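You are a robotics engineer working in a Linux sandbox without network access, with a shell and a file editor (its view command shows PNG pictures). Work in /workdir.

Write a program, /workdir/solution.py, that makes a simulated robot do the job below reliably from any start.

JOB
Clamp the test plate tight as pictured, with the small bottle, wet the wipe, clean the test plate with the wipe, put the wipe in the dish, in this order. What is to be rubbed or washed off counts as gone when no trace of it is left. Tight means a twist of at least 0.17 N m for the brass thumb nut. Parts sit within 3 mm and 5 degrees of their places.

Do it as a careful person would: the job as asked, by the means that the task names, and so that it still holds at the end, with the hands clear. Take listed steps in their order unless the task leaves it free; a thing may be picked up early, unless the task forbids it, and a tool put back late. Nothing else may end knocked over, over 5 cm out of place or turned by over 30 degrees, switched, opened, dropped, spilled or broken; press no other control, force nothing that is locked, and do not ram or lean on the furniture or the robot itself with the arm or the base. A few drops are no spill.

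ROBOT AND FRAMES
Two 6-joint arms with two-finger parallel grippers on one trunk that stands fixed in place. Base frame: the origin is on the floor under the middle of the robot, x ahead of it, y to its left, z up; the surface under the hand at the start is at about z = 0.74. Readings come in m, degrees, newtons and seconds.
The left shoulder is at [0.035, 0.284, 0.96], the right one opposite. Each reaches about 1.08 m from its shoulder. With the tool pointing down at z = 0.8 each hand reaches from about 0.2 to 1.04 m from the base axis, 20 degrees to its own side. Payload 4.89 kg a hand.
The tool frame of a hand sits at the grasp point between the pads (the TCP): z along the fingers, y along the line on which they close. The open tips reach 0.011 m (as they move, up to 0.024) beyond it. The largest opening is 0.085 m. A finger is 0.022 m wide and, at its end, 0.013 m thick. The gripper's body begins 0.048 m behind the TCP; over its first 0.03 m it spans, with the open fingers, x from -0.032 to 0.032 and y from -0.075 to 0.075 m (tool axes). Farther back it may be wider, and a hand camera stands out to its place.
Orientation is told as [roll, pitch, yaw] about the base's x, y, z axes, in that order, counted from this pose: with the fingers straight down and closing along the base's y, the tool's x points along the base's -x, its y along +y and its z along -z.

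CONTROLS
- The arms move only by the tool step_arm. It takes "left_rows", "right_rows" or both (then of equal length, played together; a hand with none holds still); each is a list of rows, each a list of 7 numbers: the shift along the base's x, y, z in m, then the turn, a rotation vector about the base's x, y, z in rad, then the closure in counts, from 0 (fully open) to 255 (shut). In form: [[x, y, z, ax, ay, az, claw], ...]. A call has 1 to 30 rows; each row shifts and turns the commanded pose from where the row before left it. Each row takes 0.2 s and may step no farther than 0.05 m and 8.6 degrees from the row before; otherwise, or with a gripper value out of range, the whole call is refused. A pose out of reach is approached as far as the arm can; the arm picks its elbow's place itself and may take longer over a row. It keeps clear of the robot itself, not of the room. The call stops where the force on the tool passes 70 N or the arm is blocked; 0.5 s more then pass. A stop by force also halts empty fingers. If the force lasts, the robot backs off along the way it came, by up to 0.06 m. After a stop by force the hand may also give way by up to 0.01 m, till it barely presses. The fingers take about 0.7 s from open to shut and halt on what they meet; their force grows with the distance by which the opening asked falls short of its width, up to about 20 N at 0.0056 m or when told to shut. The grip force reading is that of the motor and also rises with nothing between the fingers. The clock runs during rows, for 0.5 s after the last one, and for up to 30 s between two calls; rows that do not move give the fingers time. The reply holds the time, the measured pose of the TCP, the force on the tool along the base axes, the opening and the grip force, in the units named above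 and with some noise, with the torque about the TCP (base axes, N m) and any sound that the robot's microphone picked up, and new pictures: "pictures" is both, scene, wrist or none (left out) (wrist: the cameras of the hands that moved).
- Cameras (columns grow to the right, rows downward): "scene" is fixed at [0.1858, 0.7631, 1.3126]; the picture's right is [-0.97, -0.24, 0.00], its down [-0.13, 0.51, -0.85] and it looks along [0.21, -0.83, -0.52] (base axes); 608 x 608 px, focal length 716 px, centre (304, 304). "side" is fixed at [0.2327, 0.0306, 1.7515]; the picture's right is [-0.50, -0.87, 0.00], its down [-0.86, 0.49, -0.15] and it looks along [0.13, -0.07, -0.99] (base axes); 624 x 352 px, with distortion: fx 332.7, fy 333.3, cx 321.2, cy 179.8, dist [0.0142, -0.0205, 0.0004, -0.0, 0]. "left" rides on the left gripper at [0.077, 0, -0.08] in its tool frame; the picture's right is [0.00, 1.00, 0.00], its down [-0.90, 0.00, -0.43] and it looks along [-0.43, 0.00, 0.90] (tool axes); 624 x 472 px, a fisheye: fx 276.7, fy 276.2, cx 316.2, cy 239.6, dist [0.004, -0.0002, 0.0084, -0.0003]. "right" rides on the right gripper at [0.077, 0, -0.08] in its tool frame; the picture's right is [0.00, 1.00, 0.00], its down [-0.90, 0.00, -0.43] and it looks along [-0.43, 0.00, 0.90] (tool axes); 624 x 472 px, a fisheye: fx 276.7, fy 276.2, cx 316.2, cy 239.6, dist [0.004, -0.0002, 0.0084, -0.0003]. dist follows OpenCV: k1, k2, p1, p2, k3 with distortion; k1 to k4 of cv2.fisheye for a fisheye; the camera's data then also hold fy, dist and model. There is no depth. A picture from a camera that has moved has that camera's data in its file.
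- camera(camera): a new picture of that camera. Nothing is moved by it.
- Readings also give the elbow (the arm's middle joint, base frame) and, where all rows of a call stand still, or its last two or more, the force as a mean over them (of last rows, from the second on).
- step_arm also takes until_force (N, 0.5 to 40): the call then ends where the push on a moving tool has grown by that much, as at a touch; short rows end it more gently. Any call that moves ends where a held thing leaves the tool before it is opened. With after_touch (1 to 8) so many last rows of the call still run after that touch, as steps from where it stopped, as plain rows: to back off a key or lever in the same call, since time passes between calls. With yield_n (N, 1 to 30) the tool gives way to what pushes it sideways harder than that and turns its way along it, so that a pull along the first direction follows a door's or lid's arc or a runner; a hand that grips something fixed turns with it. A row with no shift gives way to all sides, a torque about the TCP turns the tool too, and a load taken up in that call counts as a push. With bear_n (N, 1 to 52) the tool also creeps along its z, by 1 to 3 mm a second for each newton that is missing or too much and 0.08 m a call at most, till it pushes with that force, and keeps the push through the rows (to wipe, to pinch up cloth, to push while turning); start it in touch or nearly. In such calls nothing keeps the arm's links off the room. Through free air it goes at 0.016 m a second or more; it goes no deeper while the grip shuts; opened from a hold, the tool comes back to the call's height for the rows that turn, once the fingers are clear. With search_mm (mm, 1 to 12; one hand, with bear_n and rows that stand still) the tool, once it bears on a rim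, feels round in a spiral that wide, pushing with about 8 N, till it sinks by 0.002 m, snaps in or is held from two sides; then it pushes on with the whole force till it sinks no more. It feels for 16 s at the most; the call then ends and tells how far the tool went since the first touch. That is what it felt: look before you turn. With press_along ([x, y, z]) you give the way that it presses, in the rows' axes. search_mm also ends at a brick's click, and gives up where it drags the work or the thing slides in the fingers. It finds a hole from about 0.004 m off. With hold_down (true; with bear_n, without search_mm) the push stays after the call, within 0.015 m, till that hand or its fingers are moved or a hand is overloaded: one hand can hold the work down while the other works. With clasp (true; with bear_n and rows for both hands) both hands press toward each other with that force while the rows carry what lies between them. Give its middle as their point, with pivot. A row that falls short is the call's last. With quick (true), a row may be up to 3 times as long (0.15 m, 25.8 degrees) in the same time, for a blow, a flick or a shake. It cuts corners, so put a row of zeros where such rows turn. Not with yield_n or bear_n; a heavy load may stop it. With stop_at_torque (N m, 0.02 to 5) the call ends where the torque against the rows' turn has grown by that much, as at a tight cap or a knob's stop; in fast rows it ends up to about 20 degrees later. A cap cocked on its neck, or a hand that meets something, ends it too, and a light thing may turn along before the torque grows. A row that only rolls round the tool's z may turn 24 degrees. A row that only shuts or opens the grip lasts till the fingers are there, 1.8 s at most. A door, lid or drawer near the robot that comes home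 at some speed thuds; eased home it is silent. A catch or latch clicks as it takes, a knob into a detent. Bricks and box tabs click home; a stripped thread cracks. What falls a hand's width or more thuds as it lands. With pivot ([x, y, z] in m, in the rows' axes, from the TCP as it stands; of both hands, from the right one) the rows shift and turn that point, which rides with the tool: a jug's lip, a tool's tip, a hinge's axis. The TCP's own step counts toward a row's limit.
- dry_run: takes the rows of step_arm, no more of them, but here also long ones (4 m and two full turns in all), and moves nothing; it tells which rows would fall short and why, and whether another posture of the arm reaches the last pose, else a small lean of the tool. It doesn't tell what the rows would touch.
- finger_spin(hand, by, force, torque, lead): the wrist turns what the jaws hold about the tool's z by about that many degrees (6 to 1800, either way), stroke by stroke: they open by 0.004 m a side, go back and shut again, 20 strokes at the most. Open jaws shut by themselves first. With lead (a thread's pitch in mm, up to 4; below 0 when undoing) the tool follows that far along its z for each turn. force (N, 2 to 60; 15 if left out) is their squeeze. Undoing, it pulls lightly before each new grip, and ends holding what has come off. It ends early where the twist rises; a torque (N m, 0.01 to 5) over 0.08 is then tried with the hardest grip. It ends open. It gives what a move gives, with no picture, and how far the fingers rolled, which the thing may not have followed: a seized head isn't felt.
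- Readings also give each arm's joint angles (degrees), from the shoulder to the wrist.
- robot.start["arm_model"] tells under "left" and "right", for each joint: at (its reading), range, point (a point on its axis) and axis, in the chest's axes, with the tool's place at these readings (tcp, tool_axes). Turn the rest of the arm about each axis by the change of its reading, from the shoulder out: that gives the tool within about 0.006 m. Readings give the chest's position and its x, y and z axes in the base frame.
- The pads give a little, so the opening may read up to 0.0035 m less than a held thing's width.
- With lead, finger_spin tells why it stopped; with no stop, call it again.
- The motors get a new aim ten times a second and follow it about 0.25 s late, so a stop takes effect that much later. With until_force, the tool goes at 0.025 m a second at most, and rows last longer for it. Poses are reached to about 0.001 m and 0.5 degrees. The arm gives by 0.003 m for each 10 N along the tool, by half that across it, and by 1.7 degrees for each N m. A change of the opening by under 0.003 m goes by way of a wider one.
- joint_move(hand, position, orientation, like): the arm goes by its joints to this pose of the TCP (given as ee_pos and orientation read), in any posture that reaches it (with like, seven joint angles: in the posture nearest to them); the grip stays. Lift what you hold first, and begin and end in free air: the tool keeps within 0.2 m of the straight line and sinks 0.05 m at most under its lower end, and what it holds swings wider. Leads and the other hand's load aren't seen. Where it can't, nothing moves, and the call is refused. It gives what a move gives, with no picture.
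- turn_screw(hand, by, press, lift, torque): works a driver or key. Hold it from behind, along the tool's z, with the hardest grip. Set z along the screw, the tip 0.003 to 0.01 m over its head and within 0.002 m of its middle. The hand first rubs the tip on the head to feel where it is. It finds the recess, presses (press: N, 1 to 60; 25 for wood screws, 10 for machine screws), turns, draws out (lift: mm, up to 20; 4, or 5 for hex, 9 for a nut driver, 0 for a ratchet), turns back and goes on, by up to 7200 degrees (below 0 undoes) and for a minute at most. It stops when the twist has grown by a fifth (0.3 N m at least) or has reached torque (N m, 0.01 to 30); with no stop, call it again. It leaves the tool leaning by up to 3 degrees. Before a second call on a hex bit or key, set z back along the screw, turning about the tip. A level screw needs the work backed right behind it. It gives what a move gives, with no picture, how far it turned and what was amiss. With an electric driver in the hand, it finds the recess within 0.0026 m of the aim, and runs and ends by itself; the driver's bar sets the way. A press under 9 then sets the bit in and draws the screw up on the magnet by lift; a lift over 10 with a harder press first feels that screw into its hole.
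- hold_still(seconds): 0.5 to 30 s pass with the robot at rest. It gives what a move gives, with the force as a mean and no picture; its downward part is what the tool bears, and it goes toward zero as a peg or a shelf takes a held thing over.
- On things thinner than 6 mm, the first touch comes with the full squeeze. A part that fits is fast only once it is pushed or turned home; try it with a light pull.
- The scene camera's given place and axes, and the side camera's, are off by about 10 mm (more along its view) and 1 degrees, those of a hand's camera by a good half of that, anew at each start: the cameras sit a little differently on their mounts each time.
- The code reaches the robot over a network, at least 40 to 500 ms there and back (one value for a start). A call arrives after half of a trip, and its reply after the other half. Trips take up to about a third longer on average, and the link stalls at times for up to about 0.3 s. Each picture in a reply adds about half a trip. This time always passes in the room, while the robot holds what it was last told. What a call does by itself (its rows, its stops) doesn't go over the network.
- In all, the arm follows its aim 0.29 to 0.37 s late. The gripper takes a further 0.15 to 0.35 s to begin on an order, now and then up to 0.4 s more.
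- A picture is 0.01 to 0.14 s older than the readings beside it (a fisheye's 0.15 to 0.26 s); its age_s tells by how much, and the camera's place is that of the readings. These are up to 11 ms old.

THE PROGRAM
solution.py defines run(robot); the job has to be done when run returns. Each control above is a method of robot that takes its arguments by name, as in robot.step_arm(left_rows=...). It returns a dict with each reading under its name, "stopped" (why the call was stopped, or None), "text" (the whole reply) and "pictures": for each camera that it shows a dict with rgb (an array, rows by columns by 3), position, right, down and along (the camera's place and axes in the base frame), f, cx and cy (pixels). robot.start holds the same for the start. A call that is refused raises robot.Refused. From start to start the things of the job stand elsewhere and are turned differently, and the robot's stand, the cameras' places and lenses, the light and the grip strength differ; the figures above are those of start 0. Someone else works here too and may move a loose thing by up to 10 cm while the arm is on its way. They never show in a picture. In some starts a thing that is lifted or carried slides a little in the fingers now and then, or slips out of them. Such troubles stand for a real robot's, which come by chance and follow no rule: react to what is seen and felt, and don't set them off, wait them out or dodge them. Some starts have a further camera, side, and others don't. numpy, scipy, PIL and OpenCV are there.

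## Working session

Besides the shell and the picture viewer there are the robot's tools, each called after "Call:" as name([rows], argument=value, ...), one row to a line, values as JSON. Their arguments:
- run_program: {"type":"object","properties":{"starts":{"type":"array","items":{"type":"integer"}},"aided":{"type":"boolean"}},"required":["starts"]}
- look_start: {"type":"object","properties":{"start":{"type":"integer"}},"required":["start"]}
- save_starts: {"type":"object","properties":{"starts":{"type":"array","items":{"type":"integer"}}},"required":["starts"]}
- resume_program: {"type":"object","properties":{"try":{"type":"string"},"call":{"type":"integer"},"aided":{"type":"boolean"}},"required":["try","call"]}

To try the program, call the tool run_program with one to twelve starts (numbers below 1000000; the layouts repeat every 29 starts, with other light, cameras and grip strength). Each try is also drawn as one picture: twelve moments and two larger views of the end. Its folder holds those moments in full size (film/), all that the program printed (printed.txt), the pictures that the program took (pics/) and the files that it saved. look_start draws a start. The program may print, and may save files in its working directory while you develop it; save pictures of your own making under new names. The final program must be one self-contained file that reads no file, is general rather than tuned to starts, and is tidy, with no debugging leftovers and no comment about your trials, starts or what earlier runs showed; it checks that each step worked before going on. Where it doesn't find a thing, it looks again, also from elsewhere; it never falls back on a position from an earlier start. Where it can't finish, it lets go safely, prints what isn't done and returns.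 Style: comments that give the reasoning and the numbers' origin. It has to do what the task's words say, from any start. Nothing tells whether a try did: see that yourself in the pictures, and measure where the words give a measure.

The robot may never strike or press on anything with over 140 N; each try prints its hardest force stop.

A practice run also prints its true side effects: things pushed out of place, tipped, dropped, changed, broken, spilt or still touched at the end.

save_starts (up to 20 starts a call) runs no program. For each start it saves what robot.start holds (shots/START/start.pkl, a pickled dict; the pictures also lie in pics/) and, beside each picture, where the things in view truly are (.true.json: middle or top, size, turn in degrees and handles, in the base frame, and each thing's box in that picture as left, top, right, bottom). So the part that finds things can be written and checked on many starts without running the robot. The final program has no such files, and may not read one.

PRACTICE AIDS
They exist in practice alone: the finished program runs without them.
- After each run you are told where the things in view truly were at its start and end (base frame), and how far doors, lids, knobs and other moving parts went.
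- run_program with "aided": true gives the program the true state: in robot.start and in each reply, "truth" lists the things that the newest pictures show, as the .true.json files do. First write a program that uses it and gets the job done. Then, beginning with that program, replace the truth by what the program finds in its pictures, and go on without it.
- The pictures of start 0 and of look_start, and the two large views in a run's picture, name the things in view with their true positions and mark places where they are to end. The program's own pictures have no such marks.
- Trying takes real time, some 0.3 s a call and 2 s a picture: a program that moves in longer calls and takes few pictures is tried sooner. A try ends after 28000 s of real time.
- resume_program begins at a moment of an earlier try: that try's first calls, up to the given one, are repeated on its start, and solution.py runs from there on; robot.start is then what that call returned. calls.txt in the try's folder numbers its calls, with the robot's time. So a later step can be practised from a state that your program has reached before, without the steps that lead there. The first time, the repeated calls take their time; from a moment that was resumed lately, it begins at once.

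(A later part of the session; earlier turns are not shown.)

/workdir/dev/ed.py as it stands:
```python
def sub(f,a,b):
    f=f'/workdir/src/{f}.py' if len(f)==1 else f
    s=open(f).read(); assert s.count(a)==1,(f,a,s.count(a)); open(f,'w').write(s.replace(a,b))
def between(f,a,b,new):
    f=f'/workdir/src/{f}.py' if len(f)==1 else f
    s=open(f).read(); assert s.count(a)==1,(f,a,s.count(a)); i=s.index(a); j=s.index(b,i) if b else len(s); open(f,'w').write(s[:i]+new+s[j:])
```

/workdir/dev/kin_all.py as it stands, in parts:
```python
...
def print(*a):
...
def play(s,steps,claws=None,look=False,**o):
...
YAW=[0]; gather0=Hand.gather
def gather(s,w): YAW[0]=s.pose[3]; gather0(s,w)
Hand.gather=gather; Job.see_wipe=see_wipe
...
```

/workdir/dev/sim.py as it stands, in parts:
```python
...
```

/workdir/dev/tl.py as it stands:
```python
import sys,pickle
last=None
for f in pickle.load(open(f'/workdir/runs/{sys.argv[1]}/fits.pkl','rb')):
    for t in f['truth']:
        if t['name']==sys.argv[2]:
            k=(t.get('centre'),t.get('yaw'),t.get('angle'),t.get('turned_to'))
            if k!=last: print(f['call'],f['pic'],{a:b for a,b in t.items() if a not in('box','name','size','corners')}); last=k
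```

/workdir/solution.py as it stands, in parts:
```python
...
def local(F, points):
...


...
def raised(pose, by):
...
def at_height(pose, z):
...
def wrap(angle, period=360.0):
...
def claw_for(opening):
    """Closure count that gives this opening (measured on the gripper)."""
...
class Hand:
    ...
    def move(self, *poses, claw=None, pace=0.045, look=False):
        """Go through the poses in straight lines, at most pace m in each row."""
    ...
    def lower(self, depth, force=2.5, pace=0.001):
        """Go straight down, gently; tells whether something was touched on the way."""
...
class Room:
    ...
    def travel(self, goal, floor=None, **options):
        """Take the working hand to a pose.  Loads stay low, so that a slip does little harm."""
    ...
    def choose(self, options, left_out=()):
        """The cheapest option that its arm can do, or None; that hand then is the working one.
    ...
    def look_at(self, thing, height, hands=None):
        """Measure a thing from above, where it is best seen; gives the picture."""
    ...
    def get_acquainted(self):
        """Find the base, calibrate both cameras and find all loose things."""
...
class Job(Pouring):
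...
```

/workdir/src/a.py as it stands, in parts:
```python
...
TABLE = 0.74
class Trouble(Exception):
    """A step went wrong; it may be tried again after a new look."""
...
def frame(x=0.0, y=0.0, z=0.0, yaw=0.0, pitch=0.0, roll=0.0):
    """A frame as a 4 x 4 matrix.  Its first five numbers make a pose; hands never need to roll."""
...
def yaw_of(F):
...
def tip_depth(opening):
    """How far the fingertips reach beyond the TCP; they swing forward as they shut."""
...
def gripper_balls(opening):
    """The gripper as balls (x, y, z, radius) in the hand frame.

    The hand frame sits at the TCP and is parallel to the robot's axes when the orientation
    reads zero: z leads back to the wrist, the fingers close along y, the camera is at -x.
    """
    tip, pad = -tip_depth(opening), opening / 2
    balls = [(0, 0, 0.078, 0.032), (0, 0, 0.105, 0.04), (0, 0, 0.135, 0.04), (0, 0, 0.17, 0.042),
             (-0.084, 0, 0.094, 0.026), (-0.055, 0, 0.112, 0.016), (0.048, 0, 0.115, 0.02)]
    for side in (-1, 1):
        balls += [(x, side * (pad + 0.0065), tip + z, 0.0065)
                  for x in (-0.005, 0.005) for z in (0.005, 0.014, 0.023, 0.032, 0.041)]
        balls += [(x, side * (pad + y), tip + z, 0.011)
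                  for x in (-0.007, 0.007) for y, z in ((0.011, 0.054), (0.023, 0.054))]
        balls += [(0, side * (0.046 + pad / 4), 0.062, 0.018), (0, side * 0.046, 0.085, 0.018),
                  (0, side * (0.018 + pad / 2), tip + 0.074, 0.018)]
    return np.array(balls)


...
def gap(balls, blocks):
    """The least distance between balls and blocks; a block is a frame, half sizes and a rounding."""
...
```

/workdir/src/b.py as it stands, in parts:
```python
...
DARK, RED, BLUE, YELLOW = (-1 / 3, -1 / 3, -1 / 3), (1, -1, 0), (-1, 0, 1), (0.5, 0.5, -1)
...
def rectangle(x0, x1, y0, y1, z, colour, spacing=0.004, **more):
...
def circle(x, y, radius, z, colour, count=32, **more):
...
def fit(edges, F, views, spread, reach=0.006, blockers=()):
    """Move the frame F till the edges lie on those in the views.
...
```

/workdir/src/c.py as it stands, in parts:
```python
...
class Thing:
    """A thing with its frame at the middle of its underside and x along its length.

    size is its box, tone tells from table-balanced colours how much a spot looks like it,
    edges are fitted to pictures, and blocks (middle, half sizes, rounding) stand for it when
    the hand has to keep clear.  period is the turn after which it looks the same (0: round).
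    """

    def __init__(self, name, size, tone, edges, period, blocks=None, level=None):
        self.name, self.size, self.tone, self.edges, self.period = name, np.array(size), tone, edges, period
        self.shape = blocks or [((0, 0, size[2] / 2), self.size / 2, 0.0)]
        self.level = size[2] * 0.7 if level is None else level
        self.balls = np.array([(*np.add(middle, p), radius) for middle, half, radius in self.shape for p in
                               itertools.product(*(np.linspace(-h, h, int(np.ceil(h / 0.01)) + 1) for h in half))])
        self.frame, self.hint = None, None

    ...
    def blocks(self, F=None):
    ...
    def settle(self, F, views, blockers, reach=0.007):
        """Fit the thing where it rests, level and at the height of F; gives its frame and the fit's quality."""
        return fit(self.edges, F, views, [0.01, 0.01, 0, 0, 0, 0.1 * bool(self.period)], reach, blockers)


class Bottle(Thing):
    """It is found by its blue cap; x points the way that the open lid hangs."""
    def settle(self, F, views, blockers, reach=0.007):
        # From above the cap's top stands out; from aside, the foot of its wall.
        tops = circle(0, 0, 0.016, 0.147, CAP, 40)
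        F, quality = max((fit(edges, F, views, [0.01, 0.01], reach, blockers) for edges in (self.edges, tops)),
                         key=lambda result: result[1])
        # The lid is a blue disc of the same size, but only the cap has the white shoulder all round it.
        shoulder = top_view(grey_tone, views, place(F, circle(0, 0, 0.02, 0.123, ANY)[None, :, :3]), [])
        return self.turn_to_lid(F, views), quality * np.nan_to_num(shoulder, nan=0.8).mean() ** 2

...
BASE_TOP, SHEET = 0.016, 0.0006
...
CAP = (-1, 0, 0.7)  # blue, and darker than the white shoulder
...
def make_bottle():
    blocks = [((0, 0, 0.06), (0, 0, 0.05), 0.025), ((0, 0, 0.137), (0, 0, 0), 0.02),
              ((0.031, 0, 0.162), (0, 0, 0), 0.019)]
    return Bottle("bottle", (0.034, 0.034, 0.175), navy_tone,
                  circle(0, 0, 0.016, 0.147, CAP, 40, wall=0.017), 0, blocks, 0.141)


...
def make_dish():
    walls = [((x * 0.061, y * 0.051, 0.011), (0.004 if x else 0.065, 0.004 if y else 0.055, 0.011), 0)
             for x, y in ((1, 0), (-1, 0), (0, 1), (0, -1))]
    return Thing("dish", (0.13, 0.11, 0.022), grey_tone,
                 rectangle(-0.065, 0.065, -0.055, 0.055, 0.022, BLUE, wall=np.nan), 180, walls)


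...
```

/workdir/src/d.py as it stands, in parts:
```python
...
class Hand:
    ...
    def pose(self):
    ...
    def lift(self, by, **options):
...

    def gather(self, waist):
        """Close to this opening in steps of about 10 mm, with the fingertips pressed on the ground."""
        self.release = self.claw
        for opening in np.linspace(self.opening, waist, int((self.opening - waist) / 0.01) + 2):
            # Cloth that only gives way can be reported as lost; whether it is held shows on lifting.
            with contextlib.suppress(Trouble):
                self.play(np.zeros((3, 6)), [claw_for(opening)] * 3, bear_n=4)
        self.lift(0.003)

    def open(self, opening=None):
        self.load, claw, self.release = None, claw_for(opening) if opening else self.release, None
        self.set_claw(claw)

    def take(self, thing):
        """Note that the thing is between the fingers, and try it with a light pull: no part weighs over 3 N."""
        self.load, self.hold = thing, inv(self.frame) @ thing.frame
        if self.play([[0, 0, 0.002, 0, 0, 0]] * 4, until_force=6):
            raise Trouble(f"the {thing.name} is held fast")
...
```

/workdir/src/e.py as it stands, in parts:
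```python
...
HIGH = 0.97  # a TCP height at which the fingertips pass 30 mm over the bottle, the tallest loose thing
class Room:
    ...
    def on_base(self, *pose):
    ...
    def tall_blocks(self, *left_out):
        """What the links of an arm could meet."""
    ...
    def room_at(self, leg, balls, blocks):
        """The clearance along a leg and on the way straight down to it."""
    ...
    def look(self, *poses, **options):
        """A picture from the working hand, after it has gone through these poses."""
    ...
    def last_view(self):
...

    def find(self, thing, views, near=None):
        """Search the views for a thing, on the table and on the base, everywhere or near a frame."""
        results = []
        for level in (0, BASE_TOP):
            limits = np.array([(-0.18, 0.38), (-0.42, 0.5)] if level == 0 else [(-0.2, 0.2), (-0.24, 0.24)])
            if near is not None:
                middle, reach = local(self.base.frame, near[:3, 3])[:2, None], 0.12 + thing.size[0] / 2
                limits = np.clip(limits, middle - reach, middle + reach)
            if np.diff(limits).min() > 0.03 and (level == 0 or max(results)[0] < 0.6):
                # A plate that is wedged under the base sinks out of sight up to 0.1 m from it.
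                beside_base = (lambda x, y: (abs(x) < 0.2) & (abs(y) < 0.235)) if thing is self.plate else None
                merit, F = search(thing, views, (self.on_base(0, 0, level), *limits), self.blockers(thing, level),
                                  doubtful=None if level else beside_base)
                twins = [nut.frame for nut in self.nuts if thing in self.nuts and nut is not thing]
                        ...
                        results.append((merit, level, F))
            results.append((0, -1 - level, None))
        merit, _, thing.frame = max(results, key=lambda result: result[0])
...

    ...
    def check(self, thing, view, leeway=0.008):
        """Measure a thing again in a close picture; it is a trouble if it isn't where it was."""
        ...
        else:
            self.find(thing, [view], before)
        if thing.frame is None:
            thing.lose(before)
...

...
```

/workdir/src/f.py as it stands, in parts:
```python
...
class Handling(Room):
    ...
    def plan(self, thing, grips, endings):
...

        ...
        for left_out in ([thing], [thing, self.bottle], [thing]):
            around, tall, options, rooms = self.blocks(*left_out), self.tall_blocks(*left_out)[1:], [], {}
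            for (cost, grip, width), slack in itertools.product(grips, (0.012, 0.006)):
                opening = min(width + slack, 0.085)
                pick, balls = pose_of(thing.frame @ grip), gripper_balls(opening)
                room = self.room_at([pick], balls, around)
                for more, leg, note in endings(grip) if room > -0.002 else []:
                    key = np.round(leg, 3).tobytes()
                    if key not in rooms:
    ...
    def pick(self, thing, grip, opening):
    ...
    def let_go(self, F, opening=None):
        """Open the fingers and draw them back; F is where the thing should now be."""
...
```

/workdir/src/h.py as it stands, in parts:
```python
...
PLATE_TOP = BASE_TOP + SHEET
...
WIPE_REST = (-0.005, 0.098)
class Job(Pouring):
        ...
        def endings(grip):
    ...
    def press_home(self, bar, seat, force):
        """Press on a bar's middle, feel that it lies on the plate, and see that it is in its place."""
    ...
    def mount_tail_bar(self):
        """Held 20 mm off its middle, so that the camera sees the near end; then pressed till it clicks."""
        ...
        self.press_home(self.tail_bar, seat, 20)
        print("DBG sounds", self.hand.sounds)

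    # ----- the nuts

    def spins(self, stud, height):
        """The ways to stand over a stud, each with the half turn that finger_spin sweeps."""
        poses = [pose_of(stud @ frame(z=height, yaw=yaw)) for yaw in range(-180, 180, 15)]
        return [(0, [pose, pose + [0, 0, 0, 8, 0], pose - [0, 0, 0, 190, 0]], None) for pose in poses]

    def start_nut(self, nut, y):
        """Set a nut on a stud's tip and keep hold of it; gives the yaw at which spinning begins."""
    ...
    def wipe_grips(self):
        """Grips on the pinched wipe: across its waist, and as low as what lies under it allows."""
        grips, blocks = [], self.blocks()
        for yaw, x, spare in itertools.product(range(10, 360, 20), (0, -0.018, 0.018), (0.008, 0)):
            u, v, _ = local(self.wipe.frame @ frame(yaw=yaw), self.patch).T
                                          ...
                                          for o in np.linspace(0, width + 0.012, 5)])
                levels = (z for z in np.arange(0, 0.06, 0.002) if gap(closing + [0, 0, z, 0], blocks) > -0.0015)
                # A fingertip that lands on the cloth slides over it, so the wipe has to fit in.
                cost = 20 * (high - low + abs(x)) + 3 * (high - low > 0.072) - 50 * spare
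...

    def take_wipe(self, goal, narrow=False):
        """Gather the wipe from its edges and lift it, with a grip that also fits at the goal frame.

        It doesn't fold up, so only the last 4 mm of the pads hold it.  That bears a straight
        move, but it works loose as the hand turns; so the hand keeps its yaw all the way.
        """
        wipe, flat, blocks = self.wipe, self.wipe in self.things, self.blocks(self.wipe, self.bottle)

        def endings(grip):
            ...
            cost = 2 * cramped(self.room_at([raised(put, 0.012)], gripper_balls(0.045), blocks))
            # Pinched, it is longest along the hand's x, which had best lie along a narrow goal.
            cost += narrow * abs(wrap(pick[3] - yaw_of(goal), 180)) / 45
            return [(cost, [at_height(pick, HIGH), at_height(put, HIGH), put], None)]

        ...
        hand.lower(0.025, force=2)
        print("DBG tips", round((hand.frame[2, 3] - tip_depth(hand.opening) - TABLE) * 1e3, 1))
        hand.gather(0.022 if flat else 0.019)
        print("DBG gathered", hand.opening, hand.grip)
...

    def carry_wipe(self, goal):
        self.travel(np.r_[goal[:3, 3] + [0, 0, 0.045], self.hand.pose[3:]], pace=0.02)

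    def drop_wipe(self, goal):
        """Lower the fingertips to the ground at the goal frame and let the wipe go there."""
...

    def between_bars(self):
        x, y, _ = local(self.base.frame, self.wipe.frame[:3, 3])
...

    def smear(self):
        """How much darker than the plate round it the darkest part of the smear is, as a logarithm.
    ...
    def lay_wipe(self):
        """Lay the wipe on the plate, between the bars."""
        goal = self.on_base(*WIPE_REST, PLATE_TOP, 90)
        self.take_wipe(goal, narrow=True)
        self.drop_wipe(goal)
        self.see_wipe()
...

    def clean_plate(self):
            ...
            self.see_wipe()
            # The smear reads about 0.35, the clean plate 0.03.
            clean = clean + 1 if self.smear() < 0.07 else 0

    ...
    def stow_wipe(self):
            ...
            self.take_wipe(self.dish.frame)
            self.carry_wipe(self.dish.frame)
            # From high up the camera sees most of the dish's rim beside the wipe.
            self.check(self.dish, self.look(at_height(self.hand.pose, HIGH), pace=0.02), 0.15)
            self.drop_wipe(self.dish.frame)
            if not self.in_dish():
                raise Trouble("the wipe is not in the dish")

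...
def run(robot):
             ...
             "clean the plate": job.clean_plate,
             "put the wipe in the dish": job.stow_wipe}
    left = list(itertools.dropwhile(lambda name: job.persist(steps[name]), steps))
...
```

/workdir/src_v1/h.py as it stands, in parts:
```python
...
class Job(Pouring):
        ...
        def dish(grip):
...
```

View /workdir/pics/m.png

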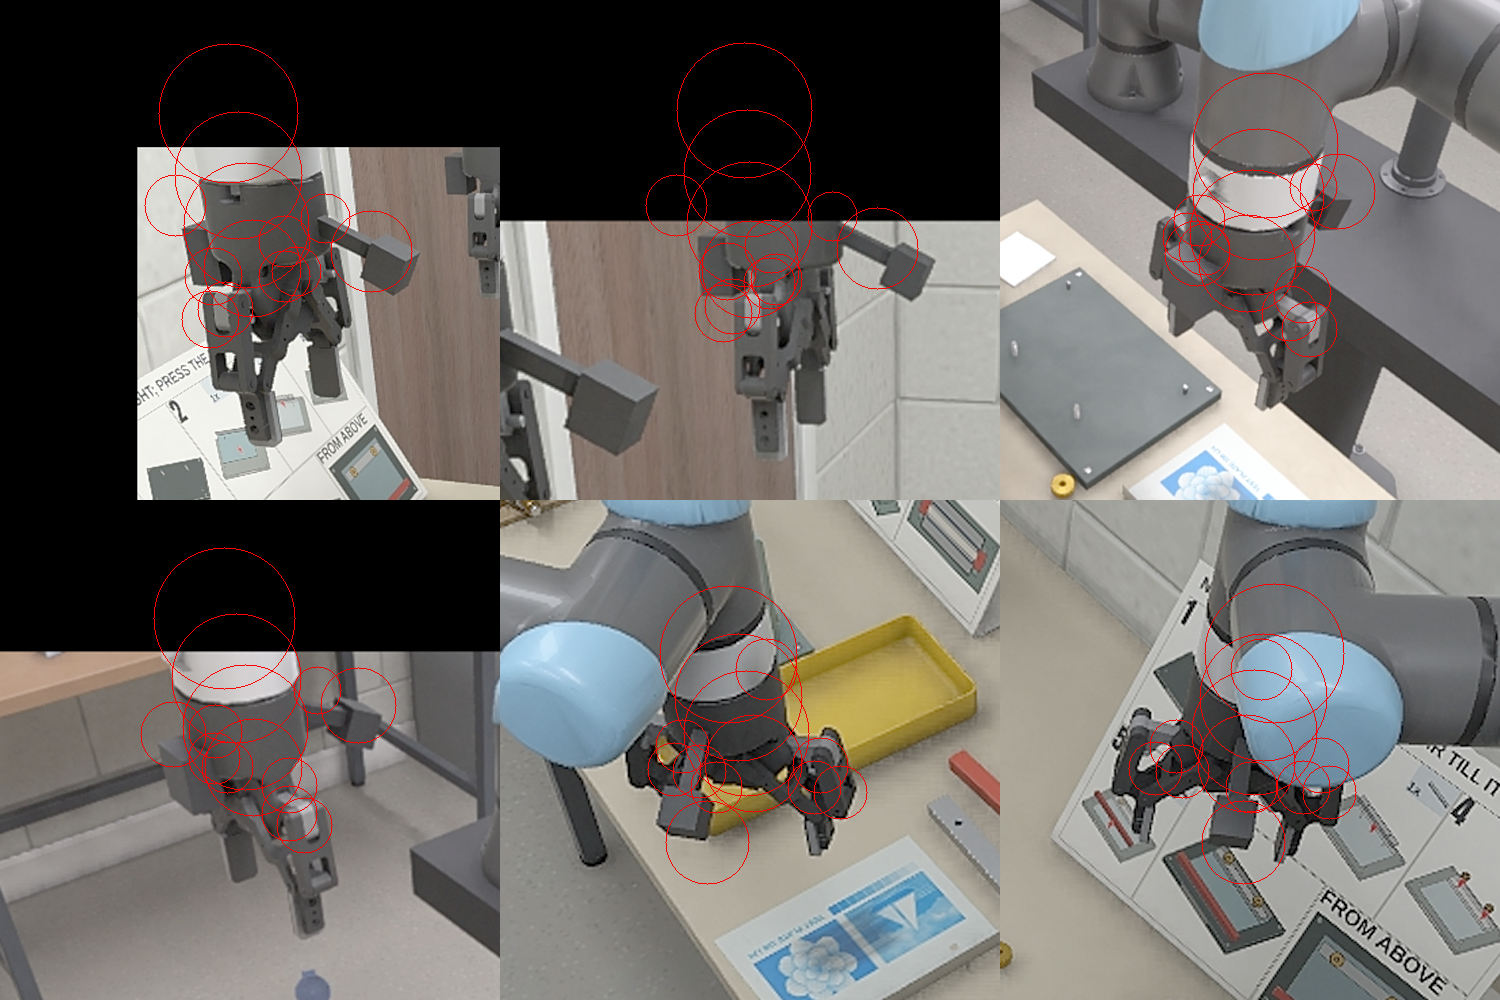

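```bash
cd /workdir; grep -n "find bottle\|find nut\|plan nut\|met something\|calibrate" runs/047_start16/dbg.txt | head -16| cut -c1-170; grep -n "find bottle" runs/047_start7/dbg.txt; python3 dev/tl.py 047_start16 "small bottle flip lid"; python3 dev/tl.py 047_start16 "small bottle"; python3 dev/tl.py 047_start7 "small bottle flip lid" | head -4;  sed -n 100,112p runs/047_start7/calls.txt | cut -c1-260
```

```text
1:[13 p7 23s] DBG calibrate right q=1.00 base [  0.5675  -0.0017   0.74   -45.0414  -0.    ] bias [-0.52 -0.64]
2:[13 p7 23s] DBG find bottle merit 0.54 [   0.4479   -0.2186    0.74   -109.0414   -0.    ]
3:[19 p10 35s] DBG calibrate right q=1.00 base [  0.5673  -0.0016   0.74   -45.0071  -0.    ] bias [-0.4  -0.57]
4:[30 p15 57s] DBG calibrate left q=1.00 base [  0.5673  -0.0015   0.74   -45.2153  -0.    ] bias [-0.9  -0.51]
5:[36 p18 69s] DBG calibrate left q=0.99 base [  0.5672  -0.0014   0.74   -45.1861  -0.    ] bias [-0.83 -0.66]
6:[36 p18 69s] DBG find bottle merit 0.60 [   0.4472   -0.2189    0.74   -109.1861   -0.    ]
12:[36 p18 69s] DBG find nut merit 0.93 [  0.4872  -0.1702   0.74   -45.1861  -0.    ]
13:[36 p18 69s] DBG find nut merit 0.91 [  0.7405  -0.0543   0.74   -45.1861  -0.    ]
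34:[80 p30 180s] DBG plan nut left pick [  0.74   -0.054   0.77  134.814  -0.   ] put [  0.648   0.003   0.806 134.814  -0.   ] open 0.037
46:[102 p37 368s] DBG plan nut left pick [ 0.487 -0.17   0.77  89.814 -0.   ] put [ 0.563 -0.082  0.806 -0.186 -0.   ] open 0.037
49:[106 p39 378s] Trouble: the fingers met something beside the nut
50:[108 p39 379s] DBG plan nut left pick [ 0.488 -0.17   0.77  89.814 -0.   ] put [ 0.563 -0.082  0.806 59.814 -0.   ] open 0.037
53:[112 p41 386s] Trouble: the fingers met something beside the nut
54:[114 p41 388s] DBG plan nut left pick [ 0.488 -0.17   0.77  89.814 -0.   ] put [ 0.563 -0.082  0.806 29.814 -0.   ] open 0.037
57:[118 p43 395s] Trouble: the fingers met something beside the nut
58:[120 p43 397s] DBG plan nut left pick [ 0.488 -0.17   0.77  89.814 -0.   ] put [ 0.563 -0.082  0.806 -0.186 -0.   ] open 0.037
2:[13 p7 22s] DBG find bottle merit 0.39 [   0.4815   -0.2328    0.74   -111.9743   -0.    ]
6:[36 p18 67s] DBG find bottle merit 0.42 [   0.4814   -0.2331    0.74   -112.0608   -0.    ]
2 2 {'centre': [0.439, -0.248, 0.902], 'handles': [[0.435, -0.259, 0.914]], 'moves': 'turns', 'axis': [0.96, -0.29, 0.0], 'pivot': [0.442, -0.235, 0.89], 'now': 130.0, 'shut_open': [0.0, 140.0]}
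127 46 {'centre': [0.438, -0.248, 0.902], 'handles': [[0.435, -0.26, 0.914]], 'moves': 'turns', 'axis': [0.96, -0.29, 0.0], 'pivot': [0.442, -0.235, 0.89], 'now': 130.0, 'shut_open': [0.0, 140.0]}
2 2 {'centre': [0.447, -0.218, 0.813], 'yaw': 163.0, 'tilt': 0, 'foot_top_z': [0.74, 0.886]}
2 2 {'centre': [0.47, -0.261, 0.902], 'handles': [[0.465, -0.272, 0.914]], 'moves': 'turns', 'axis': [0.93, -0.37, 0.0], 'pivot': [0.475, -0.248, 0.89], 'now': 130.0, 'shut_open': [0.0, 140.0]}
110 40 {'centre': [0.463, -0.261, 0.899], 'handles': [[0.456, -0.274, 0.91]], 'moves': 'turns', 'axis': [0.88, -0.47, 0.0], 'pivot': [0.47, -0.248, 0.89], 'now': 140.0, 'shut_open': [0.0, 140.0]}
180 57 {'centre': [0.495, -0.265, 0.899], 'handles': [[0.488, -0.277, 0.91]], 'moves': 'turns', 'axis': [0.88, -0.47, 0.0], 'pivot': [0.502, -0.251, 0.89], 'now': 140.0, 'shut_open': [0.0, 140.0]}
100 377.4 s step_arm
101 378.9 s step_arm
102 379.9 s step_arm
103 380.4 s dry_run
104 384.2 s step_arm
105 385.9 s step_arm
106 387.0 s step_arm
107 389.6 s step_arm
108 391.1 s step_arm
109 392.7 s step_arm
110 394.5 s step_arm
111 398.4 s step_arm
112 399.6 s step_arm
```

```bash
cd /workdir; cat dev/build.sh; cat > dev/x_probe.py <<'E'


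def run(robot):
    job = Job(robot)
    job.get_acquainted()
    B = np.array([0.447, -0.218]); d = np.radians(-107)
    for theta, r in ((140, 0.063), (140, 0.073), (140, 0.083), (220, 0.063), (220, 0.073), (40, 0.063), (320, 0.063), (0, 0.063), (0, 0.08), (115, 0.08), (160, 0.09), (160, 0.075), (200, 0.075)):
        xy = B - r * np.array([np.cos(d), np.sin(d)])
        top = np.r_[xy, 0.93, wrap(-107 - theta), 0]
        legs, _ = job.choose([(0, h, [[raised(top, 0.04), top, at_height(top, 0.782)]], None) for h in job.hands], [job.bottle])
        if not legs:
            print("no way", theta, r); continue
        hand = job.hand
        job.travel(raised(top, 0.04), claw=claw_for(0.037))
        hand.move(at_height(top, 0.88))
        t = hand.lower(0.098, force=1.5, pace=0.004)
        print(hand.side, theta, r, "bottle in hand", local(hand.frame, [*B, 0.886]).round(3), t, hand.reply[hand.side + "_ft_force"], hand.reply[hand.side + "_wrist_torque"])
        hand.move(raised(top, 0.04))
    job.look_at(job.bottle, 0.26)
E
dev/build.sh dev/x_probe.py; tail -c 300 solution.py >/dev/null
```

```text
#!/bin/bash
# build.sh [plain | extra-file]
cd /workdir
cat src/[a-h].py > solution.py
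if [ "$1" != plain ]; then [ -n "$1" ] && cat "$1" >> solution.py; cat dev/wrap.py >> solution.py; fi
python3 -m py_compile solution.py && python3 -m pyflakes solution.py 2>/dev/null | head
```

Call:
run_program(starts=[16], aided=true)

```text
start 16: the program ran to its end; ended at 240 s after 104 calls; force stops 0; side effects: none; picture: runs/048_start16/film.png
truly, at the start (base frame, m): test plate middle [0.732, 0.214, 0.749], turned 138.0 degrees; head clamp bar middle [0.827, 0.116, 0.746], turned -133.0 degrees; tail clamp bar middle [0.873, 0.088, 0.747], turned -129.0 degrees; brass thumb nut middle [0.488, -0.17, 0.747], turned -143.0 degrees; brass thumb nut middle [0.74, -0.054, 0.747], turned 134.0 degrees; small bottle middle [0.447, -0.218, 0.813], turned 163.0 degrees; wipe middle [0.383, -0.115, 0.743]; waste top [0.634, -0.213, 0.744], turned -148.0 degrees; small bottle flip lid middle [0.439, -0.248, 0.902], turned to 130.0 degrees (shut 0.0, open 140.0); small bottle cap middle [0.447, -0.218, 0.88], turned 163.0 degrees; dish middle [0.634, -0.213, 0.751], turned -148.0 degrees; leaflet middle [0.836, -0.304, 0.873], turned -129.0 degrees; scrap tray middle [0.96, 0.32, 0.757], turned -135.0 degrees
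truly, at the end (base frame, m): test plate middle [0.732, 0.214, 0.749], turned 138.0 degrees; head clamp bar middle [0.827, 0.116, 0.746], turned -133.0 degrees; tail clamp bar middle [0.873, 0.088, 0.747], turned -129.0 degrees; brass thumb nut middle [0.488, -0.17, 0.747], turned -143.0 degrees; brass thumb nut middle [0.74, -0.054, 0.747], turned 134.0 degrees; small bottle middle [0.447, -0.218, 0.813], turned 163.0 degrees; wipe middle [0.383, -0.115, 0.743]; waste top [0.634, -0.213, 0.744], turned -148.0 degrees; small bottle flip lid middle [0.439, -0.248, 0.902], turned to 130.0 degrees (shut 0.0, open 140.0); small bottle cap middle [0.447, -0.218, 0.88], turned 163.0 degrees; dish middle [0.634, -0.213, 0.751], turned -148.0 degrees; leaflet middle [0.836, -0.304, 0.873], turned -129.0 degrees
truly, parts that move: small bottle flip lid turns from 0 (shut) to 140 (open) degrees: 130 at the start, 130 to 130 on the way, 130 at the end
[40 99s] left 140 0.063 bottle in hand [-0.048  0.04   0.104] False [0.5, 0.5, 0.2] [-0.05, 0.03, 0.0]
[45 109s] left 140 0.073 bottle in hand [-0.056  0.047  0.104] False [-0.5, 0.1, 0.8] [-0.03, 0.05, 0.01]
[50 119s] left 140 0.083 bottle in hand [-0.064  0.054  0.103] False [0.0, 0.4, 1.1] [-0.01, -0.01, -0.04]
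[55 131s] left 220 0.063 bottle in hand [-0.049 -0.041  0.103] False [-0.5, 0.4, -0.5] [-0.01, 0.0, -0.04]
[60 141s] left 220 0.073 bottle in hand [-0.056 -0.048  0.102] False [0.0, -0.3, -0.4] [-0.01, 0.02, 0.01]
[65 156s] left 40 0.063 bottle in hand [0.05  0.041 0.101] False [-1.1, -0.1, 1.4] [-0.04, 0.01, 0.01]
[70 168s] left 320 0.063 bottle in hand [ 0.049 -0.04   0.1  ] True [0.6, 1.0, 0.4] [0.01, -0.01, -0.02]
[75 178s] left 0 0.063 bottle in hand [ 0.065 -0.     0.08 ] True [-0.4, 0.6, 1.4] [-0.06, -0.03, -0.04]
[80 188s] left 0 0.08 bottle in hand [0.081 0.001 0.103] False [-0.7, -0.3, 0.2] [0.06, 0.01, 0.02]
[86 205s] right 115 0.08 bottle in hand [-0.034  0.072  0.104] False [-0.5, -0.4, 0.4] [-0.02, 0.02, -0.01]
[91 216s] right 160 0.09 bottle in hand [-0.084  0.032  0.104] False [0.2, -0.2, 0.2] [-0.03, -0.01, 0.02]
[96 226s] right 160 0.075 bottle in hand [-0.07   0.026  0.084] True [0.2, 0.0, 0.8] [-0.03, 0.03, 0.02]
[101 236s] right 200 0.075 bottle in hand [-0.071 -0.025  0.084] True [0.0, 0.0, -0.8] [0.0, 0.04, -0.07]
```

```bash
cd /workdir; python3 - <<'E'
s=open('dev/x_probe.py').read()
import re
s=re.sub(r'for theta, r in \(\(140.*\n','for theta, r in ((140, 0.063), (140, 0.066), (140, 0.07), (140, 0.075), (220, 0.063), (220, 0.067), (120, 0.067), (155, 0.075), (40, 0.063), (40, 0.07), (320, 0.063), (320, 0.07), (20, 0.07), (340, 0.07), (0, 0.07), (0, 0.075)):\n',s)
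s=s.replace("d = np.radians(-107)","d = np.radians(-85)").replace("wrap(-107 - theta)","wrap(-85 - theta)").replace("0.782","0.767").replace("hand.move(at_height(top, 0.88))","hand.move(at_height(top, 0.83))").replace("hand.lower(0.098, force=1.5, pace=0.004)","hand.lower(0.063, force=2.5, pace=0.003)")
open('dev/x_probe.py','w').write(s)
E
dev/build.sh dev/x_probe.py
```

```text
(no output)
```

Call:
run_program(starts=[16], aided=true)

```text
start 16: the program ran to its end; ended at 259 s after 120 calls; force stops 0; side effects: none; picture: runs/049_start16/film.png
truly, at the start (base frame, m): test plate middle [0.732, 0.214, 0.749], turned 138.0 degrees; head clamp bar middle [0.827, 0.116, 0.746], turned -133.0 degrees; tail clamp bar middle [0.873, 0.088, 0.747], turned -129.0 degrees; brass thumb nut middle [0.488, -0.17, 0.747], turned -143.0 degrees; brass thumb nut middle [0.74, -0.054, 0.747], turned 134.0 degrees; small bottle middle [0.447, -0.218, 0.813], turned 163.0 degrees; wipe middle [0.383, -0.115, 0.743]; waste top [0.634, -0.213, 0.744], turned -148.0 degrees; small bottle flip lid middle [0.439, -0.248, 0.902], turned to 130.0 degrees (shut 0.0, open 140.0); small bottle cap middle [0.447, -0.218, 0.88], turned 163.0 degrees; dish middle [0.634, -0.213, 0.751], turned -148.0 degrees; leaflet middle [0.836, -0.304, 0.873], turned -129.0 degrees; scrap tray middle [0.96, 0.32, 0.757], turned -135.0 degrees
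truly, at the end (base frame, m): test plate middle [0.732, 0.214, 0.749], turned 138.0 degrees; head clamp bar middle [0.827, 0.116, 0.746], turned -133.0 degrees; tail clamp bar middle [0.873, 0.088, 0.747], turned -129.0 degrees; brass thumb nut middle [0.488, -0.17, 0.747], turned -143.0 degrees; brass thumb nut middle [0.74, -0.054, 0.747], turned 134.0 degrees; small bottle middle [0.447, -0.219, 0.813], turned 163.0 degrees; wipe middle [0.383, -0.115, 0.743]; waste top [0.634, -0.213, 0.744], turned -148.0 degrees; small bottle flip lid middle [0.439, -0.248, 0.902], turned to 130.1 degrees (shut 0.0, open 140.0); small bottle cap middle [0.447, -0.219, 0.88], turned 163.0 degrees; dish middle [0.634, -0.213, 0.751], turned -148.0 degrees; leaflet middle [0.836, -0.304, 0.873], turned -129.0 degrees
truly, parts that move: small bottle flip lid turns from 0 (shut) to 140 (open) degrees: 130 at the start, 130 to 130.1 on the way, 130.1 at the end
[41 100s] right 140 0.063 bottle in hand [-0.047  0.041  0.104] True [-0.3, 0.6, 0.1] [-0.02, -0.02, -0.03]
[46 110s] right 140 0.066 bottle in hand [-0.05   0.042  0.108] True [0.4, 0.4, -0.2] [-0.06, 0.05, -0.01]
[51 119s] right 140 0.07 bottle in hand [-0.054  0.045  0.117] False [0.3, 0.0, 0.4] [-0.08, 0.01, 0.01]
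[56 129s] right 140 0.075 bottle in hand [-0.056  0.047  0.119] False [-0.2, -0.4, 0.4] [-0.05, -0.01, -0.02]
[61 140s] right 220 0.063 bottle in hand [-0.048 -0.04   0.105] True [-0.1, 1.1, -0.4] [-0.02, -0.01, 0.0]
[66 149s] right 220 0.067 bottle in hand [-0.052 -0.042  0.108] True [0.3, -0.1, -0.5] [0.01, -0.02, -0.04]
[71 161s] right 120 0.067 bottle in hand [-0.034  0.059  0.12 ] False [-1.3, -0.5, 0.3] [-0.06, -0.01, 0.0]
[76 171s] right 155 0.075 bottle in hand [-0.067  0.033  0.114] True [-0.1, -0.1, 0.6] [-0.03, 0.04, 0.01]
[82 188s] right 40 0.063 bottle in hand [0.048 0.041 0.119] False [0.8, 0.0, -0.4] [-0.04, -0.02, 0.03]
[87 197s] right 40 0.07 bottle in hand [0.053 0.046 0.119] False [0.0, 1.0, 0.8] [-0.04, 0.01, 0.03]
[92 208s] right 320 0.063 bottle in hand [ 0.048 -0.04   0.118] False [0.2, -0.1, 0.7] [-0.06, -0.01, 0.01]
[97 218s] right 320 0.07 bottle in hand [ 0.054 -0.045  0.119] False [0.7, -0.6, 0.2] [0.02, -0.01, 0.01]
[102 227s] right 20 0.07 bottle in hand [0.066 0.023 0.08 ] True [0.3, 1.0, -0.3] [-0.02, -0.04, -0.06]
[107 236s] right 340 0.07 bottle in hand [ 0.066 -0.024  0.103] True [0.0, -0.4, 0.0] [0.0, 0.01, 0.04]
[112 246s] right 0 0.07 bottle in hand [ 0.071 -0.001  0.106] True [-0.5, -0.3, -0.2] [-0.06, 0.0, 0.0]
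[117 255s] right 0 0.075 bottle in hand [ 0.075 -0.001  0.111] True [0.8, -0.2, -0.8] [0.0, -0.02, -0.01]
```

```bash
cd /workdir; for f in runs/04[017]*/dbg.txt; do grep -h "press height" $f | awk '{printf "%s ", $7}'; grep -c "heard snap" $f | tr '\n' '|'; done; echo
python3 - <<'E'
exec(open('/workdir/dev/ed.py').read())
sub('a',"""             (-0.084, 0, 0.094, 0.026), (-0.055, 0, 0.112, 0.016), (0.048, 0, 0.115, 0.02)]
""","""             (-0.084, 0, 0.094, 0.026), (-0.05, 0, 0.105, 0.032), (-0.035, 0, 0.135, 0.038),  # camera and bracket
             (0.035, 0, 0.1, 0.03), (0.03, 0, 0.125, 0.034)]  # the box across from it
""")
sub('f',"""            around, tall, options, rooms = self.blocks(*left_out), self.tall_blocks(*left_out)[1:], [], {}
""","""            around, tall, options, rooms = self.blocks(*left_out), self.tall_blocks(*left_out)[1:], [], {}
            bottle = [] if self.bottle in left_out else self.bottle.blocks()
""")
sub('f',"""                for more, leg, note in endings(grip) if room > -0.002 else []:
""","""                # Fingers may brush a low thing, but the bottle tips and its lid swings at a touch.
                fits = room > -0.002 and self.room_at([pick], balls, bottle) > 0.004 + 0.01 * self.whim
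                for more, leg, note in endings(grip) if fits else []:
""")
between('d','    def gather(','    def open(','''    def gather(self, waist):
        """Close on cloth, with the fingertips pressed on the ground, in steps of about 10 mm.

        Bunched flat, it pushes back at this waist.  If it arches up, the fingers close on till it does.
        """
        self.release = self.claw
        for opening in [*np.linspace(self.opening, waist, int((self.opening - waist) / 0.01) + 2),
                        *np.arange(waist - 0.004, 0.002, -0.004)]:
            # Cloth that only gives way can be reported as lost; whether it is held shows on lifting.
            with contextlib.suppress(Trouble):
                self.play(np.zeros((3, 6)), [claw_for(opening)] * 3, bear_n=4)
            print("DBG gather", self.opening, self.grip)
            if opening <= waist and self.grip > 1.5:
                break
        self.lift(0.003)

''')
sub('h',"""        grips, blocks = [], self.blocks()
""","""        grips, (slab, *upright) = [], self.blocks(self.plate) + self.plate.blocks()[1:]
""")
sub('h',"""                levels = (z for z in np.arange(0, 0.06, 0.002) if gap(closing + [0, 0, z, 0], blocks) > -0.0015)
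""","""                levels = (z for z in np.arange(0, 0.06, 0.002) if gap(closing + [0, 0, z, 0], [slab]) > -0.002
                          and gap(closing + [0, 0, z, 0], upright) > 0.003)
""")
sub('h',"""            # Pinched, it is longest along the hand's x, which had best lie along a narrow goal.
            cost += narrow * abs(wrap(pick[3] - yaw_of(goal), 180)) / 45
""","""            cost += aligned * abs(wrap(pick[3] - yaw_of(goal), 180)) / 45
""")
sub('h',"def take_wipe(self, goal, narrow=False):","def take_wipe(self, goal, aligned=False):")
sub('h',"""        move, but it works loose as the hand turns; so the hand keeps its yaw all the way.
""","""        move, but it works loose as the hand turns; so the hand keeps its yaw all the way.  If
        aligned, that had best be the goal's.
""")
sub('h',"""        print("DBG tips", round((hand.frame[2, 3] - tip_depth(hand.opening) - TABLE) * 1e3, 1))
""","""        print("DBG tips", round((hand.frame[2, 3] - tip_depth(hand.opening) - TABLE) * 1e3, 1), round((hand.frame[2, 3] - (wipe.frame @ grip)[2, 3]) * 1e3, 1))
        if hand.frame[2, 3] > (wipe.frame @ grip)[2, 3] + 0.007:
            raise Trouble("the fingers met something beside the wipe")
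""")
sub('h','''        """Lay the wipe on the plate, between the bars."""
        goal = self.on_base(*WIPE_REST, PLATE_TOP, 90)
        self.take_wipe(goal, narrow=True)
''','''        """Lay the wipe on the plate with its waist along the bars, which leaves room to take it again."""
        goal = self.on_base(*WIPE_REST, PLATE_TOP)
        self.take_wipe(goal, aligned=True)
''')
between('h','    def carry_wipe(','    def between_bars(','''    def drop_wipe(self, goal, onto=None):
        """Lower the fingertips to the ground at the goal frame and let the wipe go there."""
        self.travel(np.r_[goal[:3, 3] + [0, 0, 0.055], self.hand.pose[3:]], pace=0.02, look=bool(onto))
        if onto:
            self.check(onto, self.last_view())
        self.hand.lower(0.04, force=2)
        self.hand.lift(0.0015)
        self.let_go(goal, 0.045)

''')
sub('h',"""            self.carry_wipe(self.dish.frame)
            # From high up the camera sees most of the dish's rim beside the wipe.
            self.check(self.dish, self.look(at_height(self.hand.pose, HIGH), pace=0.02), 0.15)
            self.drop_wipe(self.dish.frame)
""","""            self.drop_wipe(self.dish.frame, onto=self.dish)
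""")
sub('h',"self.smear() < 0.07","self.smear() < 0.1")
sub('h',"the clean plate 0.03.","the clean plate 0.03 to 0.07.")
sub('h',"""        print("DBG sounds", self.hand.sounds)
""",'''        print("DBG sounds", self.hand.sounds)
        for hand in self.hands:
            hand.sounds = ""

    def keep_tail_bar(self):
        """The red bar pops when it comes off its catches; then it is put on anew."""
        if any("pop" in hand.sounds for hand in self.hands):
            self.look_at(self.tail_bar, 0.2)
            self.mount_tail_bar()
''')
sub('h','''             "put the wipe in the dish": job.stow_wipe}''','''             "put the wipe in the dish": job.stow_wipe,
             "see that the red bar still holds": job.keep_tail_bar}''')
# several outlines for a thing
sub('c',"""        self.name, self.size, self.tone, self.edges, self.period = name, np.array(size), tone, edges, period
""","""        self.name, self.size, self.tone, self.edges, self.period = name, np.array(size), tone, edges, period
        self.outlines = [edges] if from_above is None else [edges, from_above]
""")
sub('c',"blocks=None, level=None):","blocks=None, level=None, from_above=None):")
sub('c',"""    the hand has to keep clear.  period is the turn after which it looks the same (0: round).
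""","""    the hand has to keep clear.  period is the turn after which it looks the same (0: round).
    level is the height of what shows its tone, and from_above are other edges for steep views.
""")
sub('c',"""        return fit(self.edges, F, views, [0.01, 0.01, 0, 0, 0, 0.1 * bool(self.period)], reach, blockers)
""","""        spread = [0.01, 0.01, 0, 0, 0, 0.1 * bool(self.period)]
        return max((fit(edges, F, views, spread, reach, blockers) for edges in self.outlines), key=lambda found: found[1])
""")
between('c',"        # From above the cap's top stands out;","        # The lid is a blue disc","""        F, quality = super().settle(F, views, blockers, reach)
""")
sub('c',"""    return Bottle("bottle", (0.034, 0.034, 0.175), navy_tone,
                  circle(0, 0, 0.016, 0.147, CAP, 40, wall=0.017), 0, blocks, 0.141)
""","""    # From aside the foot of the cap's wall stands out; from above, its top.
    foot, top = (circle(0, 0, 0.016, 0.147, CAP, 40, wall=wall) for wall in (0.017, 0))
    return Bottle("bottle", (0.034, 0.034, 0.175), navy_tone, foot, 0, blocks, 0.141, top)
""")
sub('c',"""    return Thing("dish", (0.13, 0.11, 0.022), grey_tone,
                 rectangle(-0.065, 0.065, -0.055, 0.055, 0.022, BLUE, wall=np.nan), 180, walls)
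""","""    # The rim overhangs, so that in steep views its near side is an outline too.
    far_rim, rim = (rectangle(-0.065, 0.065, -0.055, 0.055, 0.022, BLUE, wall=wall) for wall in (np.nan, 0))
    return Thing("dish", (0.13, 0.11, 0.022), grey_tone, far_rim, 180, walls, from_above=rim)
""")
sub('e',"def find(self, thing, views, near=None):","def find(self, thing, views, near=None, least=0.0):")
sub('e',"""        results = []
        for level in (0, BASE_TOP):""","""        results = []
        for level in (0, BASE_TOP):""")
sub('e',"results.append((0, -1 - level, None))","results.append((least, -1 - level, None))")
sub('e',"            self.find(thing, [view], before)\n","            self.find(thing, [view], before, 0.45)\n")
sub('e','''        """Search the views for a thing, on the table and on the base, everywhere or near a frame."""''','''        """Search the views for a thing, on the table and on the base, everywhere or near a frame.

        Its frame becomes None unless a find has more merit than least; a clear one has 0.6 to 0.95.
        """''')
E
cat dev/x_wet.py; dev/build.sh
```

```text
0|0|0|0|0.0 1.0 1|1.2 0.3 1|1.2 1.2 1|1.1 0.4 1|0.2 1.0 1|0.9 0.3 1|1.1 0.3 1|1.0 0|0.3 0.2 1|0.0 1.4 1|1.1 1.1 1|0.9 0.3 1|

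def _plate(self):
    h=self.hand; self.strength={0:20,8:29.6,3:42,10:37.7,13:21.6,1:25.6}[min([0,8,3,10,13,1],key=lambda s:abs(STARTY[s]-self.robot.start['left_ee_pos'][1])+abs(STARTX[s]-self.robot.start['left_ee_pos'][0]))]
for _n in ('mount_head_bar','fasten','mount_tail_bar','clean_plate'): setattr(Job,_n,lambda *a:None)
Job.mount_plate=_plate
STARTX={0: 0.525, 8: 0.6241, 3: 0.6069, 10: 0.551, 13: 0.5742, 1: 0.6761}
STARTY={0: 0.1964, 8: 0.1729, 3: 0.3447, 10: 0.1022, 13: 0.3231, 1: 0.3938}
```

```bash
cd /workdir; python3 - <<'E'
exec(open('/workdir/dev/ed.py').read())
between('h','''        self.press_home(self.tail_bar, seat, 20)
''','''    def keep_tail_bar''','''        # The catches take at about 6 N.
        for force in (20, 35):
            self.press_home(self.tail_bar, seat, force)
            if any("snap" in hand.sounds for hand in self.hands):
                break
        else:
            print("Not sure: the red bar is down, but no click was heard.")
        for hand in self.hands:
            hand.sounds = ""

''')
E
dev/build.sh; sed -n 1,60p dev/kin_all.py; (python3 dev/kin_all.py $(seq 0 28) > /tmp/kin.txt 2>&1 &)
```

```text
# whole job on a kinematic stand-in: python3 dev/kin_all.py 0 1 2 ...
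exec(open('/workdir/dev/sim.py').read())
import builtins,traceback
LOG=[]
def print(*a):
    s=' '.join(map(str,a))
    if VERB or not s.startswith('DBG') or 'refused' in s or 'plan wipe' in s: LOG.append(s)
VERB='-v' in sys.argv
def play(s,steps,claws=None,look=False,**o):
    if claws is not None: s.claw=claws[-1]
    s.opening=max(np.interp(s.claw,[0,100,150,200,255],[.085,.052,.035,.018,0]),WIDTH.get(s.load.name,0) if s.load else 0); s.grip=9 if s.claw>110 else 0
    if s.load is JOB.bottle or (110<=s.claw<=136 and abs(s.pose[4])>20): s.opening=.0487; s.grip=(s.claw-110)*1.25
    for st in steps:
        s.aim=stepped(s.aim,np.array(st,float)); j=s.arm.solve(pose_of(s.aim),s.joints)
        if j is None: raise Trouble('sim: unreachable %s'%pose_of(s.aim).round(3))
        s.joints=j; d=np.degrees(j)
        if np.any(d<s.arm.limits[:,0]-4) or np.any(d>s.arm.limits[:,1]+4): LOG.append(f'  limit {s.side} {d.round()} {sys._getframe(2).f_code.co_name}')
        s.frame=s.aim.copy()
        if s.load is JOB.wipe and abs(st[5])>.01: LOG.append('  TURN with wipe')
        if s.load is not JOB.bottle and abs(s.pose[4])<20:
            g=gap(carried(s.frame,s.balls()),JOB.bottle.blocks()+JOB.furniture())
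            if g<0.002: LOG.append(f'  close to tall {g:.3f} {sys._getframe(2).f_code.co_name}')
    CNT[0]+=len(steps)
    return False
WIDTH={'bottle':.0487,'nut':.025,'silver bar':.022,'red bar':.018}
def lower(s,depth,force=2.5,pace=.001):
    if force==4: s.play([[0,0,-depth,0,0,0]]); return False
    z=s.frame[2,3]-tip_depth(s.opening)
    if s.load and s.load is not JOB.wipe: z=(s.frame@s.hold)[2,3]
    x,y,_=local(JOB.base.frame,s.frame[:3,3]); floor=TABLE+(PLATE_TOP if abs(x)<.1 and abs(y)<.135 else 0)
    s.play([[0,0,-min(depth,z-floor),0,0,0]]); return True
Hand.play=play; Hand.lower=lower; Hand.note0=Hand.note
class FV:
    def colours(s,p): return np.ones(p.shape)*[.8,1,1.2],np.ones(p.shape[:-1],bool)
def see_wipe(s):
    if s.wipe in s.things: return
    h,pose,_=s.lookouts[0]; s.use(h); s.travel(pose,claw=0)
    u,v=np.mgrid[-.042:.042:.002,-.03:.03:.002]; m=abs(v)<.018+.25*abs(u)
    s.patch=place(frame(*s.wipe.frame[:3,3],YAW[0]),np.stack([u,v,0*u],-1)[m]); s.wipe.frame=frame(*s.wipe.frame[:2,3],TABLE,yaw_of(s.base.frame))
YAW=[0]; gather0=Hand.gather
def gather(s,w): YAW[0]=s.pose[3]; gather0(s,w)
Hand.gather=gather; Job.see_wipe=see_wipe
def shade(s,hands=None): s.look_at(s.wipe,.22,hands); return .6 if s.squirts else 1
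Job.wipe_shade=shade
Job.last_view=lambda s:FV(); Job.check=lambda s,*a:None; Job.measure_hold=lambda s:None; Job.see_cap=lambda s:None; Job.find=lambda s,*a:None
turn_to_lid=lambda F,v:F
def shades(s,v): s.k=getattr(s,'k',0)+1; return np.ones(3)*(1 if s.k<3 else .6)
Job.wipe_shades=shades
def press(s,F,f): s.travel(raised(pose_of(F),.044),claw=255); return 0
Job.press=press
def smear(s): s.look_down(s.on_base(0,-.01,PLATE_TOP),.14); return 0
Job.smear=smear
def see_nut(s,nut,stud,v): nut.frame=stud.copy()
Job.see_nut=see_nut
Job.free_plate0=Job.free_plate
def chk(s,thing,*a):
    if thing is s.plate and s.wedge()[0]>0: s.plate.frame[:3,3]+=s.wedge()[1][:3,0]*.01
Job.check=chk
def spin(s,**k):
    h=JOB.hand; return {'stopped':'torque asked'}
```

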